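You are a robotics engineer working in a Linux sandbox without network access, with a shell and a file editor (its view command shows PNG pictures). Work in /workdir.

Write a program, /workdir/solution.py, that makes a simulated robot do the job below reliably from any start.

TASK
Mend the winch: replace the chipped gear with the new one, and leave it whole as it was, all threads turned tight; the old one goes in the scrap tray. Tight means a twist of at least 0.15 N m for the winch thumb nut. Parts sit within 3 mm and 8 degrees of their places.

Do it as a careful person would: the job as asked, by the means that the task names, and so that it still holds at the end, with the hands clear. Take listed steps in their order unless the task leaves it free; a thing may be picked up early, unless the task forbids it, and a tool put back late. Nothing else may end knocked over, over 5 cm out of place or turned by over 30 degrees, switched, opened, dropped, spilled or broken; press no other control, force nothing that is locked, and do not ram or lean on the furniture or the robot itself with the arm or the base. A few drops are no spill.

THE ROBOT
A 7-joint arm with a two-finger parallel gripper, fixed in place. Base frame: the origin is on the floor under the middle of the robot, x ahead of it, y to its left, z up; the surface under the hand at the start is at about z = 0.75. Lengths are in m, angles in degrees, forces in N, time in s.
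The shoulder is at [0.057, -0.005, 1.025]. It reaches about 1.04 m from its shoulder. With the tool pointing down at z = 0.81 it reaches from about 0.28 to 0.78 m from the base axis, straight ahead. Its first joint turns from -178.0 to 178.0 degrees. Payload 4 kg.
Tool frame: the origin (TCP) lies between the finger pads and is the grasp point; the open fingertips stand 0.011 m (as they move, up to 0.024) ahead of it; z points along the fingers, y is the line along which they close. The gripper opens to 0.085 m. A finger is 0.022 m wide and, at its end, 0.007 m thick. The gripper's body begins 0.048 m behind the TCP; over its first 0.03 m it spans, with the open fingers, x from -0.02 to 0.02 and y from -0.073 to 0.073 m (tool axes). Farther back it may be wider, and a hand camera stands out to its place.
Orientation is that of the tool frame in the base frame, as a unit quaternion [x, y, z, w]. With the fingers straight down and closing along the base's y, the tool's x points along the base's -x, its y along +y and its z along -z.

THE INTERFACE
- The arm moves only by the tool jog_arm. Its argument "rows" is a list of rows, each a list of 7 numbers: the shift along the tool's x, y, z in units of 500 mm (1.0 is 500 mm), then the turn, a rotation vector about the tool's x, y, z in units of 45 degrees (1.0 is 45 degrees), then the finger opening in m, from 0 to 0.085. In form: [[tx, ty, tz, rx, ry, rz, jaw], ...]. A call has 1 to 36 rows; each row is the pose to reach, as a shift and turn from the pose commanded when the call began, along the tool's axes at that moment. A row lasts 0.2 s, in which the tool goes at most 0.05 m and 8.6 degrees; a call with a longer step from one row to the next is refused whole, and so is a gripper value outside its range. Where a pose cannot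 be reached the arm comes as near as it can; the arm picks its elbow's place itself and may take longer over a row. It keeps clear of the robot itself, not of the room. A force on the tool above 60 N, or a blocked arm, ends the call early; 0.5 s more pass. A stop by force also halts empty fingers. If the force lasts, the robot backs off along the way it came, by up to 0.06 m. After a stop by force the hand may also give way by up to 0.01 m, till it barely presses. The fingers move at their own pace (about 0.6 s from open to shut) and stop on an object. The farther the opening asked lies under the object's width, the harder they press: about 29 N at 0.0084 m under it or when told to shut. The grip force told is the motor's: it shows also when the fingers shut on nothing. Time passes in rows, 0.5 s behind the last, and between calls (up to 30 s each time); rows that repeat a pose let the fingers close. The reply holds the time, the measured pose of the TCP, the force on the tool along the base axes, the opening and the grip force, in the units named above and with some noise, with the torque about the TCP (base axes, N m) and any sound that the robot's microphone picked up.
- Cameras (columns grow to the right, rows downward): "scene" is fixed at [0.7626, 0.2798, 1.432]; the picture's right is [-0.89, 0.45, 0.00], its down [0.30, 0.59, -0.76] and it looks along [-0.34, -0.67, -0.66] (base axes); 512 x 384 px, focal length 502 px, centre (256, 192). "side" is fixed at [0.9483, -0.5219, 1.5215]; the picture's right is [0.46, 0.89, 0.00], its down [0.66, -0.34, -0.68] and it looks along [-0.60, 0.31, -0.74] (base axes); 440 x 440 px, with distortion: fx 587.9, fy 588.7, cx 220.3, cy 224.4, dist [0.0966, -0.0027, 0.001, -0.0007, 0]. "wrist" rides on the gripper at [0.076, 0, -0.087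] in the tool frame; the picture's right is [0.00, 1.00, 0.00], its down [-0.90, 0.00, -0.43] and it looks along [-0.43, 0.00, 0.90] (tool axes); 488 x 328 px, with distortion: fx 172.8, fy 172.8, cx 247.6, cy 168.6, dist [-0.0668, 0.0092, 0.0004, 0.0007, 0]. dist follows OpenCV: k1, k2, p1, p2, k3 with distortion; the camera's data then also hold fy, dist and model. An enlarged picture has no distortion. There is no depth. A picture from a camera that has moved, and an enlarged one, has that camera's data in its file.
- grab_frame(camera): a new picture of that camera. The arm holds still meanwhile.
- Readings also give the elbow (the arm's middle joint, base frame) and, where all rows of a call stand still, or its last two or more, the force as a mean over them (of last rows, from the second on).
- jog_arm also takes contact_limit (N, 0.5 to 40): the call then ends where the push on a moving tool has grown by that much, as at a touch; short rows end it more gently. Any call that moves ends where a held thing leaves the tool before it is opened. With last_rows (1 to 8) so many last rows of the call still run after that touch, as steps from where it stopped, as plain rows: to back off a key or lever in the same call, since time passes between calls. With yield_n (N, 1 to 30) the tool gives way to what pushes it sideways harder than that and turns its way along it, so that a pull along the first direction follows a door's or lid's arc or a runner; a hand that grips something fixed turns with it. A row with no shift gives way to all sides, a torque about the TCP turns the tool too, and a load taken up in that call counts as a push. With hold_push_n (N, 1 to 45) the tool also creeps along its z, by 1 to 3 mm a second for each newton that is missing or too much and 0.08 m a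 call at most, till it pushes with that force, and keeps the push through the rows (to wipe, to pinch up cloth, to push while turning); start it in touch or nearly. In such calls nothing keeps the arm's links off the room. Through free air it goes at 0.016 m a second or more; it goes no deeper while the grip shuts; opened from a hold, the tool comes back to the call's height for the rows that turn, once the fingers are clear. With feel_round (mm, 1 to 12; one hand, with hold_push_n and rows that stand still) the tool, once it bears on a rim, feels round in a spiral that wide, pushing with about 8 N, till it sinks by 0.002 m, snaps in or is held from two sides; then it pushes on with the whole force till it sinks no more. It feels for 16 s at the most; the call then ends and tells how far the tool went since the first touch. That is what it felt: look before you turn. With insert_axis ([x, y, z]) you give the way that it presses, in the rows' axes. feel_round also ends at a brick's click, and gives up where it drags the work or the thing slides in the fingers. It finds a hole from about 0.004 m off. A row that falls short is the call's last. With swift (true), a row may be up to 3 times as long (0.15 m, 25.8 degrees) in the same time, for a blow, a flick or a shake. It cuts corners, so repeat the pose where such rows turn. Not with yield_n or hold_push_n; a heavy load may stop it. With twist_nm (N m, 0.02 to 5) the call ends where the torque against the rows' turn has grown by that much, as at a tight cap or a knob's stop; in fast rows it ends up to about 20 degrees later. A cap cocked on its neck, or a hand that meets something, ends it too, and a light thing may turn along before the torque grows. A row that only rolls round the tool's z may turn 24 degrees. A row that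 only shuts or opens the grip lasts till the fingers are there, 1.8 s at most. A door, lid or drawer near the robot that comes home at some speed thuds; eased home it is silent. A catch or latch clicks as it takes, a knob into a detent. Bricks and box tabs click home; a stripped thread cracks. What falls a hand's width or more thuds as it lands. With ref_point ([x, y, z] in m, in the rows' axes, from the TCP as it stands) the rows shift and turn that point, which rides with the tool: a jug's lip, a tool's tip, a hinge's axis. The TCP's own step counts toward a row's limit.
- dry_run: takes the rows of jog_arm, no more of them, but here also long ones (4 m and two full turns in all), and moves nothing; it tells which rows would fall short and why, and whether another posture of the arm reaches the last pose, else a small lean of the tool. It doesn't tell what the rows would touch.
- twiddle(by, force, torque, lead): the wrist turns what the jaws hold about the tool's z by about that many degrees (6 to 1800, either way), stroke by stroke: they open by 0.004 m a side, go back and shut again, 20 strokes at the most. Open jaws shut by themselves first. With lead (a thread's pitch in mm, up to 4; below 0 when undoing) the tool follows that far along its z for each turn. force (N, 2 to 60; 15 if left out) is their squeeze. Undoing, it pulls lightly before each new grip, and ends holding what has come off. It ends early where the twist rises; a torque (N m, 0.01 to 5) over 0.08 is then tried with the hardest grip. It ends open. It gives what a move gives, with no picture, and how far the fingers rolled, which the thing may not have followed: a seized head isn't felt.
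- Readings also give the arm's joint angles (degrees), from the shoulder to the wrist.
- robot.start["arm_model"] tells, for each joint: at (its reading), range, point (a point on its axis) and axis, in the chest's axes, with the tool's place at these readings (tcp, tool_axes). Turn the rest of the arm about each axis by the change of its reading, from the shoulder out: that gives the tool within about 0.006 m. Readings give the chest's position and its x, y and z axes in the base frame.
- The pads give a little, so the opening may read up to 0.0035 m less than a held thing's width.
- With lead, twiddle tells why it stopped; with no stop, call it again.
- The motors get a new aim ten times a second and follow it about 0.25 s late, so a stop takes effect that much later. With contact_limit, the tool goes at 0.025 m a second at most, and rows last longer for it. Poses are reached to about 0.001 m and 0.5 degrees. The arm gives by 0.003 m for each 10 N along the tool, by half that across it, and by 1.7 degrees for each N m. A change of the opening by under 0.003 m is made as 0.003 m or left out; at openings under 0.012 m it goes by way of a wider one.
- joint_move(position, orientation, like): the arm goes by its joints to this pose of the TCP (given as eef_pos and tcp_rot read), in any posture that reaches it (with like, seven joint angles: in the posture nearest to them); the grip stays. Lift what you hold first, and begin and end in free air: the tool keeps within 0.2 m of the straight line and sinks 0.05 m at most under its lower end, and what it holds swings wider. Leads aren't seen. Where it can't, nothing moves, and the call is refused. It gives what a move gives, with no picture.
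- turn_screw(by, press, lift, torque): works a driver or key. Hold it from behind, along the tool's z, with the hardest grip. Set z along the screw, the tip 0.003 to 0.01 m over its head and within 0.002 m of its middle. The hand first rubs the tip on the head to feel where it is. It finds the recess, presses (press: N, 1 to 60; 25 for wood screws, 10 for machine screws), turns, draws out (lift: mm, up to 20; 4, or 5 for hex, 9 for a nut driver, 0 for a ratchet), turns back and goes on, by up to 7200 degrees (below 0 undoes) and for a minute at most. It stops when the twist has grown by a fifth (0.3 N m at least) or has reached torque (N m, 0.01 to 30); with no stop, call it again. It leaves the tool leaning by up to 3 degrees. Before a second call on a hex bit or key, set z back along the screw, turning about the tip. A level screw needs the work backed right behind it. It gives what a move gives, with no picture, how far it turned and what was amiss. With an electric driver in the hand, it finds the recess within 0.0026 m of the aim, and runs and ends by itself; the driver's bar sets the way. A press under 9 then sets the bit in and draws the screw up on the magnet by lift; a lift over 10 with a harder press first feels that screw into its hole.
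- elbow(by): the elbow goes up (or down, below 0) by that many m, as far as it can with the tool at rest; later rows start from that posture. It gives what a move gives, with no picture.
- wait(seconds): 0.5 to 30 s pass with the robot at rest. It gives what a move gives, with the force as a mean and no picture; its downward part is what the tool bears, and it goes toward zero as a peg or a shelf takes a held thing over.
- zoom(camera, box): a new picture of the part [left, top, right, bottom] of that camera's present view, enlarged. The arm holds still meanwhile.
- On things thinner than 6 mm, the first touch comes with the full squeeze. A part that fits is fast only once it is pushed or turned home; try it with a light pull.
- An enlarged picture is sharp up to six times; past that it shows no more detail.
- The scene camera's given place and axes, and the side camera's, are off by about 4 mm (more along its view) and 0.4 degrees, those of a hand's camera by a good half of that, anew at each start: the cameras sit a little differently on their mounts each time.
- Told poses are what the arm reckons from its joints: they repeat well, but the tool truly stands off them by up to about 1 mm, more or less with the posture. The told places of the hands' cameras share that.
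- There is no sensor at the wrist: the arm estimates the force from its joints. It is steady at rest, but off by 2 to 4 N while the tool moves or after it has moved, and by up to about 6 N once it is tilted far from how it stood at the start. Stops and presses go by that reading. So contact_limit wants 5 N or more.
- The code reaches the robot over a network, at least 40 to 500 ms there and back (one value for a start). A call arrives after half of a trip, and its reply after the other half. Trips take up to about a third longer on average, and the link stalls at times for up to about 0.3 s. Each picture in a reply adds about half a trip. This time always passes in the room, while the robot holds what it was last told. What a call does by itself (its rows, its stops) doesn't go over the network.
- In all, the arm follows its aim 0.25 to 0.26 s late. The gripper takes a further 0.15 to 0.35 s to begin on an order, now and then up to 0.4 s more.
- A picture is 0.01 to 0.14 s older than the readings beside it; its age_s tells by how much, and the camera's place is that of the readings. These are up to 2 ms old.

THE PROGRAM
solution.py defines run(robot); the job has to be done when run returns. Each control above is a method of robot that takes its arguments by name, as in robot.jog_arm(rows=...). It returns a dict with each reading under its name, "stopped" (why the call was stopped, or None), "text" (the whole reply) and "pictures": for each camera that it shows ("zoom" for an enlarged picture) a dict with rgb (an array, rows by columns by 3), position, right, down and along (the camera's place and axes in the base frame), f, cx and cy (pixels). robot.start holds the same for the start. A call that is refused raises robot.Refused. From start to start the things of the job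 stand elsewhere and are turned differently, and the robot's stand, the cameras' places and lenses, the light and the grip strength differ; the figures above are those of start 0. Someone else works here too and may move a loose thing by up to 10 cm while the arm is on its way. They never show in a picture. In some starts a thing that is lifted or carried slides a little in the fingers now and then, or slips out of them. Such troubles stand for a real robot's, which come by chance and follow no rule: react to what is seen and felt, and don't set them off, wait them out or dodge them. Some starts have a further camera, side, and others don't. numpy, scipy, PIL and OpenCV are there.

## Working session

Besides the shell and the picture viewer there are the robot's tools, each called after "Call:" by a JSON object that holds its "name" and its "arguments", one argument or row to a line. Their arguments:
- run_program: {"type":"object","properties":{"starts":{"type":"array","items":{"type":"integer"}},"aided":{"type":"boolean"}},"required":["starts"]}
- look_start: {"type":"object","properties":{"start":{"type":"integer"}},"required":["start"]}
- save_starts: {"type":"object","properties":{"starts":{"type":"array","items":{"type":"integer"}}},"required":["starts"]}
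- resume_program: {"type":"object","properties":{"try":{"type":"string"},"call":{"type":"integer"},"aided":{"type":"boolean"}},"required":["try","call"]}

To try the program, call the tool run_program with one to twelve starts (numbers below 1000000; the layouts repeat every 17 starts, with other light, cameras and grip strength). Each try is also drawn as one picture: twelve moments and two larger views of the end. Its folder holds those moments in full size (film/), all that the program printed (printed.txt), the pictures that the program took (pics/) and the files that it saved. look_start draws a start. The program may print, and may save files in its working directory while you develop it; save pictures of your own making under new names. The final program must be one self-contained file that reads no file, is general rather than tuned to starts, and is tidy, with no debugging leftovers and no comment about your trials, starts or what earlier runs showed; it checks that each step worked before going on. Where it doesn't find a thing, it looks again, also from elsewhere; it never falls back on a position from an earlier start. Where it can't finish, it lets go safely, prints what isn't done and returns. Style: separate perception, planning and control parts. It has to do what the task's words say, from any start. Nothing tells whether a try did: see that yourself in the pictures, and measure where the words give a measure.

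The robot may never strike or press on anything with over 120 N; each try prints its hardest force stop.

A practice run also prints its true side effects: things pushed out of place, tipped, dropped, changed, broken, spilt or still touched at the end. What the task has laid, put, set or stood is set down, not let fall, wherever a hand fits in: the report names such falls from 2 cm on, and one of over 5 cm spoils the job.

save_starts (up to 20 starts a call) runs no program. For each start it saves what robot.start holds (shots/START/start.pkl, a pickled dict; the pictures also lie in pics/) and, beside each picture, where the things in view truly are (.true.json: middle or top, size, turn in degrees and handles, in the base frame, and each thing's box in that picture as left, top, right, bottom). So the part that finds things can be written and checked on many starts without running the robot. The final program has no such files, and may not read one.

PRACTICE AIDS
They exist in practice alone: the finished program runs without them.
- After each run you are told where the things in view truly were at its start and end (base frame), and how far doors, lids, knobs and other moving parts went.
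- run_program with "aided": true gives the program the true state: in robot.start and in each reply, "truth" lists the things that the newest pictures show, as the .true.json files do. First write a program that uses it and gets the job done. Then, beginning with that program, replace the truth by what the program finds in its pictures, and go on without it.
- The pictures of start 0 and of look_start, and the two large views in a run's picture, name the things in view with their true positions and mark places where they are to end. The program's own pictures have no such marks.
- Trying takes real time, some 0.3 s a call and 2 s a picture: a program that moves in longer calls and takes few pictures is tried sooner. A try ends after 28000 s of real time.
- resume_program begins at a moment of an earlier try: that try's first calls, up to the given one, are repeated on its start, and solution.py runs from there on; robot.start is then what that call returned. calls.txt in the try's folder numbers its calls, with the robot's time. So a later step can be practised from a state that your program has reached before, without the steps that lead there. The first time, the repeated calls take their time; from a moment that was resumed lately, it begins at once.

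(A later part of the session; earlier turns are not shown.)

View /workdir/v/m1.png

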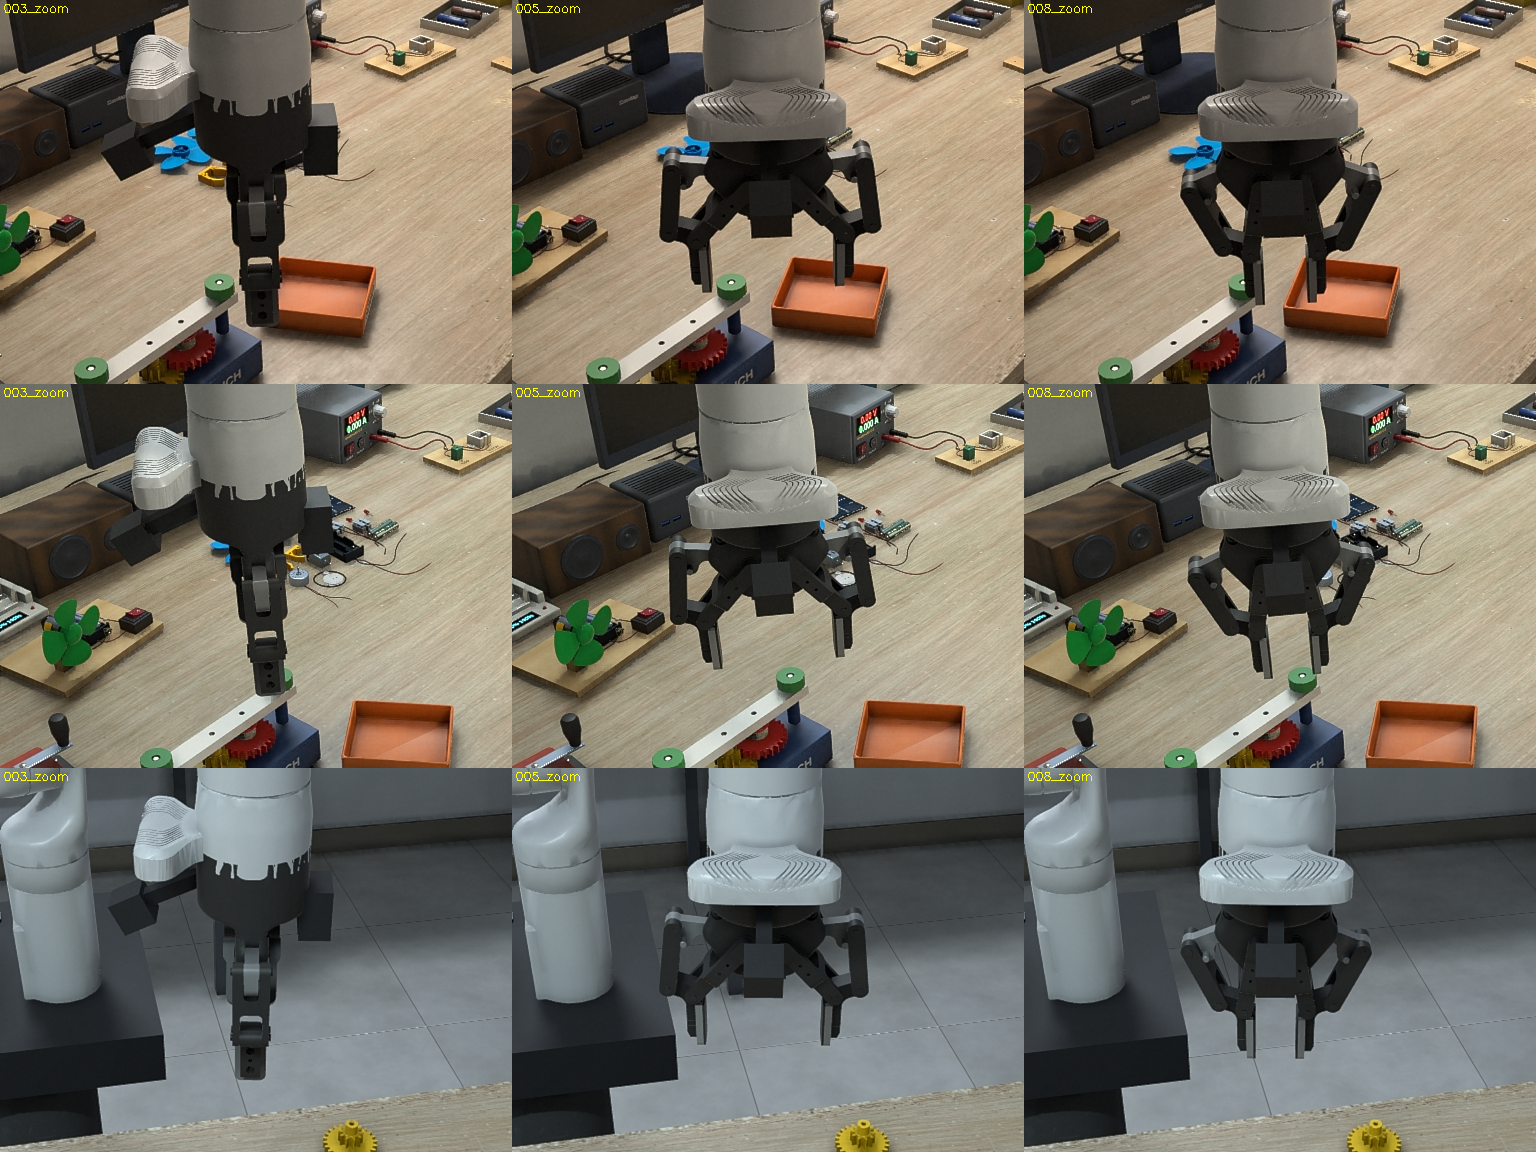

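View /workdir/v/m.png

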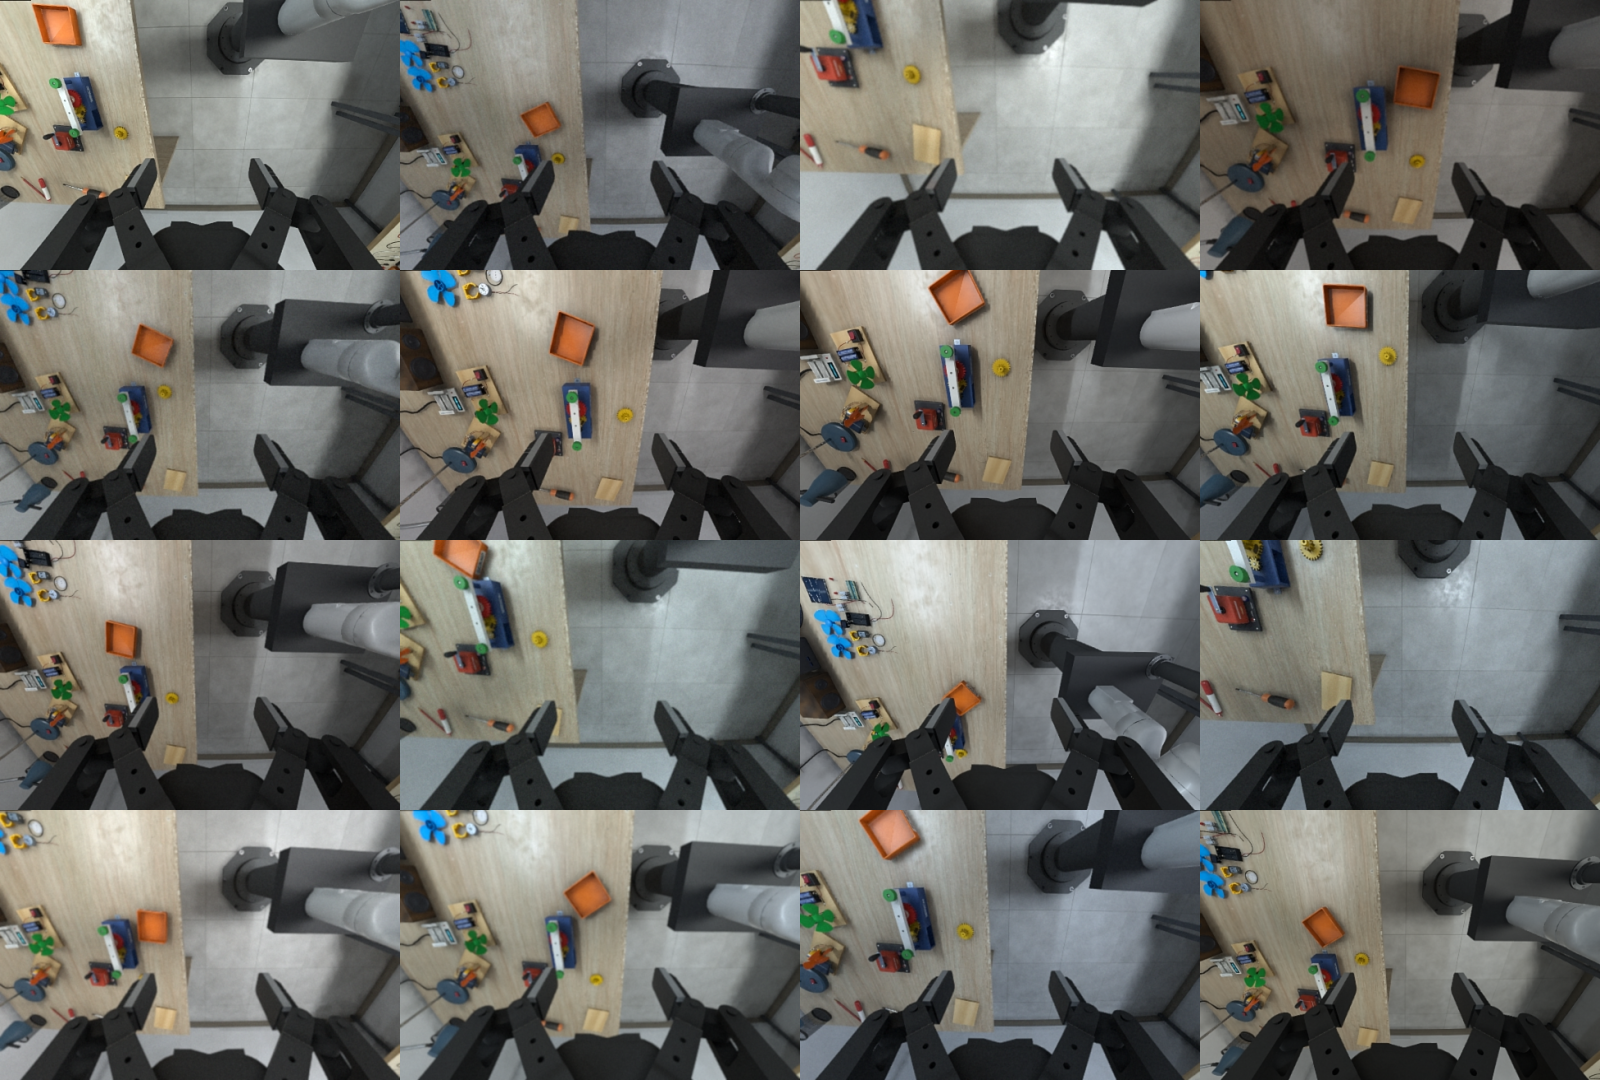

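```bash
cd /workdir; for r in 010 011 012 013 014; do echo "=== $r"; sed -n '/^def run/,$p' runs/${r}_start4/solution.py; done; tail -30 runs/014_start4/printed.txt | cut -c1-400; python3 -c "
import pickle
d=pickle.load(open('shots/3/start.pkl','rb'))
print(d.keys()); print(d['arm_model']); print({k:v for k,v in d['pictures']['wrist'].items() if k!='rgb'}); print({k:v for k,v in d['pictures']['scene'].items() if k!='rgb'})
s=pickle.load(open('runs/009_start4/shots.pkl','rb'))
for x in s: print(x[0],x[1],x[2]['pictures']['zoom']['rgb'].shape,x[2]['pictures']['zoom']['f'])
print(s[0][2].keys(), s[0][2]['text'][:600])
"
```

```text
=== 010
def run(robot):
    a=Arm(robot)
    S=np.array([0.2539,-0.4945]); D=np.array([0.218,-0.4945]); C=np.array([0.242,-0.4945])
    def shot(P,half,tag): a.zoom('wrist',P,half,tag); a.shots[-1]+=(a.last,)
    a.z(0.89); a.move([*S,0.89],0); a.z(0.838,step=0.01,hold=1); a.settle([*S,0.838]); a.move(jaw=0); a.log('regrip')
    shot([*S,0.81],55,'new held on teeth')
    a.move(h=16,turn=1.5,hold_push_n=4); a.log('pushturn'); a.sync(); a.show('new gear')
    a.z(0.826,step=0.002,contact_limit=6); a.log('down'); a.show('new gear')
    a.move(jaw=0.035); a.z(0.89); a.show('new gear')
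    a.move([S[0]-0.04,S[1],0.88],0,hold=1); shot([*S,0.8],60,'new seated')
    r=robot.grab_frame(camera='side'); yaw=truth(r,'new gear')[0]['yaw']
    dy=-((yaw-180+18)%36-18)*10/26
    G=np.array([0.259,-0.5900])
    a.move([*G,0.89],0,jaw=0.04); a.z(0.794,step=0.02,hold=1); a.settle([*G,0.794]); a.move(jaw=0); a.log('drum grip')
    a.z(0.895); shot([*G,0.865],55,'drum held'); a.show('drum gear')
    a.move([*D,0.895],dy); a.z(0.870,hold=1); a.settle([*D,0.870]); a.z(0.826,step=0.002,contact_limit=6); a.log('drum down'); a.show('drum gear','new gear')
    if a.last['eef_pos'][2]>0.833:
        a.move(h=a.h+16,turn=1.5,hold_push_n=4); a.log('pushturn'); a.sync(); a.z(0.826,step=0.002,contact_limit=6); a.log('drum down');a.show('drum gear','new gear')
    shot([*D,0.8],55,'drum held seated')
    a.move(jaw=0.04); a.z(0.89); a.show('drum gear','new gear')
    B=np.array([0.1592,-0.6096])
    a.move([*B,0.89],0); a.z(0.7755,step=0.02,hold=1); a.settle([*B,0.7755]); a.move(jaw=0); a.log('bar grip')
    a.z(0.89); shot([*B,0.87],150,'bar held'); a.show('bridge bar')
    a.move([*C,0.89]); a.z(0.869,hold=1); a.settle([*C,0.869]); a.z(0.838,step=0.002,contact_limit=8); a.log('bar down'); a.show('bridge bar')
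    a.move(jaw=0.04); a.z(0.89); a.show('bridge bar')
    N=np.array([0.2904,-0.3846]); T=np.array([0.314,-0.4945]); A=az(T)
    a.move([*N,0.89],A+150); a.z(0.7775,step=0.02,hold=1); a.settle([*N,0.7775]); a.move(jaw=0); a.log('nut grip')
    a.z(0.89); shot([*N,0.87],45,'nut held')
    a.move([*T,0.89]); a.z(0.871,hold=1); a.settle([*T,0.871]); a.z(0.854,step=0.002,contact_limit=6); a.log('nut down'); a.show('winch thumb nut')
    for i in range(10):
        z=a.p[2]
        if i: a.move(jaw=0.015)
        a.move([*a.p[:2],z-0.00083],h=A-150,turn=8.5,twist_nm=0.25); a.log('turned'); a.show('winch thumb nut')
        if a.last['stopped']: break
        a.move(jaw=0.038); a.move(h=A+150,turn=22)
    print(a.last['text'])
    for i in range(14):
        a.move(h=a.h-1.5,hold=2); a.log('more'); print('  ',a.last['torque'],[k for k in a.last if 'sound' in k or 'mean' in k],a.last['text'].split('chest axes')[1][50:]); 
    a.show('winch thumb nut')
=== 011
def run(robot):
    a=Arm(robot,jaw=0.015)
    T=np.array([0.3137,-0.495]); A=az(T)
    def nut():
        r=robot.grab_frame(camera='side'); t=[t for t in truth(r,'winch thumb nut') if t['centre'][0]>0.3][0]; return t['foot_top_z'],t['yaw']
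    for i in range(5):
        a.move(jaw=0.038); a.move([*T,0.858-0.00083*i],hold=0); a.move(h=A+150,turn=22); a.move(jaw=0.0); 
        a.move([*T,a.p[2]-0.00083],h=A-150,turn=8.5,twist_nm=0.6); a.log('turned'); print(nut())
        if a.last['stopped']: break
    a.move(jaw=0.038);  a.move(h=A+150,turn=22); a.move(jaw=0.0)
    for i in range(40):
        a.move(h=a.h-7,turn=3.5,hold=2,twist_nm=0.5); l=a.last; print(i,round(a.h,1),'%.1f'%az(Rot.from_quat(l['tcp_rot']).apply([1,0,0])),l['torque'][2],l['opening'],nut(),(l['stopped'] or '')[:30],l['text'].split('chest axes')[1][50:][-60:])
=== 012
def run(robot):
    a=Arm(robot,jaw=0.015)
    T=np.array([0.3137,-0.495]); A=az(T)
    def nut():
        r=robot.grab_frame(camera='side'); t=[t for t in truth(r,'winch thumb nut') if t['centre'][0]>0.3][0]; return t['foot_top_z'][0],t['yaw']
    a.move(jaw=0.038);  a.move(h=A+100,turn=22); a.move(jaw=0.0)
    a.move(h=a.h-30)
    for i in range(40):
        a.move(h=a.h-4,turn=2,hold=2); l=a.last; print(i,'%.1f %.1f'%(a.h,az(Rot.from_quat(l['tcp_rot']).apply([1,0,0]))),l['torque'][2],l['opening'],nut(),(l['stopped'] or '')[:30],[x for x in l['text'].split('\n')[11:] if 'chest' not in x] or '')
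=== 013
def run(robot):
    a=Arm(robot,jaw=0.0)
    T=np.array([0.3137,-0.495]); A=az(T)
    def nut(k=0):
        r=robot.grab_frame(camera='side'); t=[t for t in truth(r,'winch thumb nut') if (t['centre'][0]>0.3)!=k][0]; return t['foot_top_z'][0],t['yaw']
    def tz(): return np.mean([robot.wait(seconds=0.5)['torque'][2] for i in range(2)])
    def hd(): return az(Rot.from_quat(a.last['tcp_rot']).apply([1,0,0]))
    a.move(jaw=0.038);  a.move(h=A+100,turn=22)
    for i in range(8):
        t0=tz(); a.move(jaw=0.0); t1=tz(); o=a.last['opening']
        a.move(h=a.h-2.5,turn=1.25,hold=2); t2=tz(); h2=hd(); o2=a.last['opening']; a.move(jaw=0.038); t3=tz()
        print('%.1f open %.2f grip %.2f turned %.2f released %.2f -> %.2f  back %.2f'%(a.h,t0,t1,t2,t3,t2-t3,h2-hd()),o,o2,nut())
    N=np.array([0.0600,-0.5198]); T=np.array([0.1698,-0.4946]); A=az(T)
    a.z(0.89); a.move([*N,0.89],A+150); a.z(0.7775,step=0.02,hold=1); a.settle([*N,0.7775]); a.move(jaw=0); a.z(0.89)
    a.move([*T,0.89]); a.z(0.871,hold=1); a.settle([*T,0.871]); a.z(0.854,step=0.002,contact_limit=6); a.log('nut down'); print(nut(1))
    z=a.p[2]
    for i in range(7):
        if i: a.move(jaw=0.0)
        a.move(h=A-150,turn=22)
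        a.move(jaw=0.038); a.move(h=A+150,turn=22); a.move([*T,z-0.00083*(i+1)]); print(nut(1))
    for i in range(16):
        a.move(jaw=0.0); 
        a.move(h=a.h-(25 if i==0 else 6),turn=3,hold=2); t2=tz(); o2=a.last['opening']; a.move(jaw=0.038); t3=tz()
        print('%.1f turned %.2f released %.2f -> %.2f'%(a.h,t2,t3,t2-t3),o2,nut(1))
    r=robot.twiddle(by=120,force=30,torque=0.2,lead=1.0); print(r['text'].split('chest axes')[1][50:],nut(1))
=== 014
def run(robot):
    a=Arm(robot,jaw=0.038)
    T=np.array([0.1698,-0.4946]); A=az(T)
    def nut(k=1):
        r=robot.grab_frame(camera='side'); t=[t for t in truth(r,'winch thumb nut') if (t['centre'][0]>0.3)!=k]; return (t[0]['foot_top_z'][0],t[0]['yaw']) if t else None
    def hd(): return az(robot.zoom(camera='wrist',box=[200,150,280,204])['pictures']['zoom']['right'])
    print(nut())
    r=robot.twiddle(by=240,force=30,torque=0.2,lead=1.0); print(r['time'],r['text'].split('chest axes')[1][50:],nut(1)); a.last=r; a.sync(); a.jaw=0.038; a.log('')
    a.move([*T,0.853],A+60)
    for i in range(10):
        a.move(jaw=0.0); 
        a.move(h=a.h-6,turn=3,hold=2); t2=a.last['torque'][2]; h2=hd(); o2=a.last['opening']; a.move(jaw=0.038,hold=2); t3=a.last['torque'][2]; h3=hd()
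        print('%.1f turned %.2f released %.2f -> %.2f   spring %.2f'%(a.h,t2,t3,t2-t3,(h2-h3)/1.7),o2,nut(1))
(0.826, -24.0)
1080.6 0]]
fingers rolled: 73.0
strokes: 3
stopped: the twist at the wrist rose to the torque asked for (0.826, -103.0)
 t 1080.6 p [0.169, -0.4949, 0.8533] h 2.3 F [2.0, -0.4, -0.2] Tz 0.05 o 0.0385 g 0.0 the twist at the wrist rose to the torque asked for 
-17.1 turned 0.15 released 0.09 -> 0.06   spring 0.18 0.026 (0.826, -103.0)
-23.1 turned 0.38 released 0.36 -> 0.02   spring 0.01 0.0255 (0.826, -103.0)
-29.1 turned 0.25 released 0.16 -> 0.09   spring 0.01 0.0253 (0.826, -104.0)
-35.1 turned 0.13 released 0.02 -> 0.11   spring 0.32 0.0253 (0.826, -107.0)
-41.1 turned 0.44 released 0.12 -> 0.32   spring 0.30 0.0255 (0.826, -111.0)
-47.1 turned 0.34 released 0.14 -> 0.20   spring 0.01 0.026 (0.826, -111.0)
-53.1 turned 0.38 released 0.22 -> 0.16   spring 0.01 0.026 (0.826, -111.0)
-59.1 turned 0.16 released 0.07 -> 0.09   spring 0.02 0.0255 (0.826, -111.0)
-65.1 turned 0.25 released 0.10 -> 0.15   spring 0.01 0.0253 (0.826, -111.0)
-71.1 turned 0.27 released 0.07 -> 0.20   spring 0.32 0.0255 (0.826, -112.0)
dict_keys(['stopped', 'text', 'time', 'eef_pos', 'tcp_rot', 'force', 'torque', 'opening', 'grasp_force', 'joint angles', 'elbow', 'chest position', 'chest axes', 'pictures', 'arm_model'])
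{'at': [0.45, 14.01, 36.63, 85.55, -8.23, 83.15, -143.56], 'range': [[-175.0, 175.0], [-126.0, 126.0], [-175.0, 175.0], [2.0, 145.0], [-175.0, 175.0], [-117.0, 117.0], [-175.0, 175.0]], 'point': [[0.06, 0.0, -0.1284], [0.06, -0.0054, 0.0], [0.111, -0.0113, 0.2041], [0.1656, -0.0058, 0.4073], [0.3359, -0.1234, 0.3817], [0.4207, -0.1856, 0.3692], [0.4207, -0.1858, 0.2017]], 'axis': [[0.0, 0.0, 1.0], [-0.0078, 1.0, 0.0], [-0.242, -0.0019, -0.9703], [0.5727, 0.807, -0.1444], [-0.7997, 0.5887, 0.1184], [0.5926, 0.8055, -0.0023], [0.0007, 0.0024, 1.0]], 'slides': [False, False, False, False, False, False, False], 'tcp': [0.4206, -0.1862, 0.0597], 'tool_axes': [[-1.0, -0.0017, 0.0007], [-0.0017, 1.0, -0.0024], [-0.0007, -0.0024, -1.0]]}
{'position': array([ 0.3454, -0.1864,  1.1717]), 'right': array([-0.0023,  1.    , -0.002 ]), 'down': array([0.903 , 0.003 , 0.4297]), 'along': array([ 4.297e-01, -7.000e-04, -9.030e-01]), 'f': 172.8, 'cx': 247.6, 'cy': 168.6, 'fy': 172.8, 'dist': array([-0.0668,  0.0092,  0.0004,  0.0007,  0.    ]), 'model': 'radial', 'age_s': 0.021}
{'position': array([-0.373 , -0.2425,  1.451 ]), 'right': array([-0.2206, -0.9754,  0.    ]), 'down': array([-0.6432,  0.1455, -0.7517]), 'along': array([ 0.7332, -0.1658, -0.6595]), 'f': 507.4, 'cx': 256.0, 'cy': 192.0, 'age_s': 0.024}
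new held wrist (327, 488, 3) 755.4
new held wrist (327, 488, 3) 755.8
new held wrist (327, 488, 3) 755.0
new held wrist (327, 488, 3) 755.0
new held wrist (327, 488, 3) 755.0
new held wrist (327, 488, 3) 754.0
new seated wrist (327, 488, 3) 684.3
x side (440, 440, 3) 3148.2
dict_keys(['stopped', 'text', '4.37 times; it has an f, cx and cy of its own', 'truth', 'pictures']) 4.37 times; it has an f, cx and cy of its own
```

```bash
cd /workdir; python3 - <<'E'
import pickle,cv2,numpy as np
s=pickle.load(open('runs/010_start4/shots.pkl','rb'))
ims=[cv2.resize(x[2]['pictures']['zoom']['rgb'][...,::-1],(732,490),interpolation=cv2.INTER_CUBIC) for x in s]
print([x[0] for x in s])
while len(ims)%2: ims.append(ims[0]*0)
cv2.imwrite('v/m.png',np.vstack([np.hstack(ims[k:k+2]) for k in range(0,len(ims),2)]))
E
```

```text
['new held on teeth', 'new seated', 'drum held', 'drum held seated', 'bar held', 'nut held']
```

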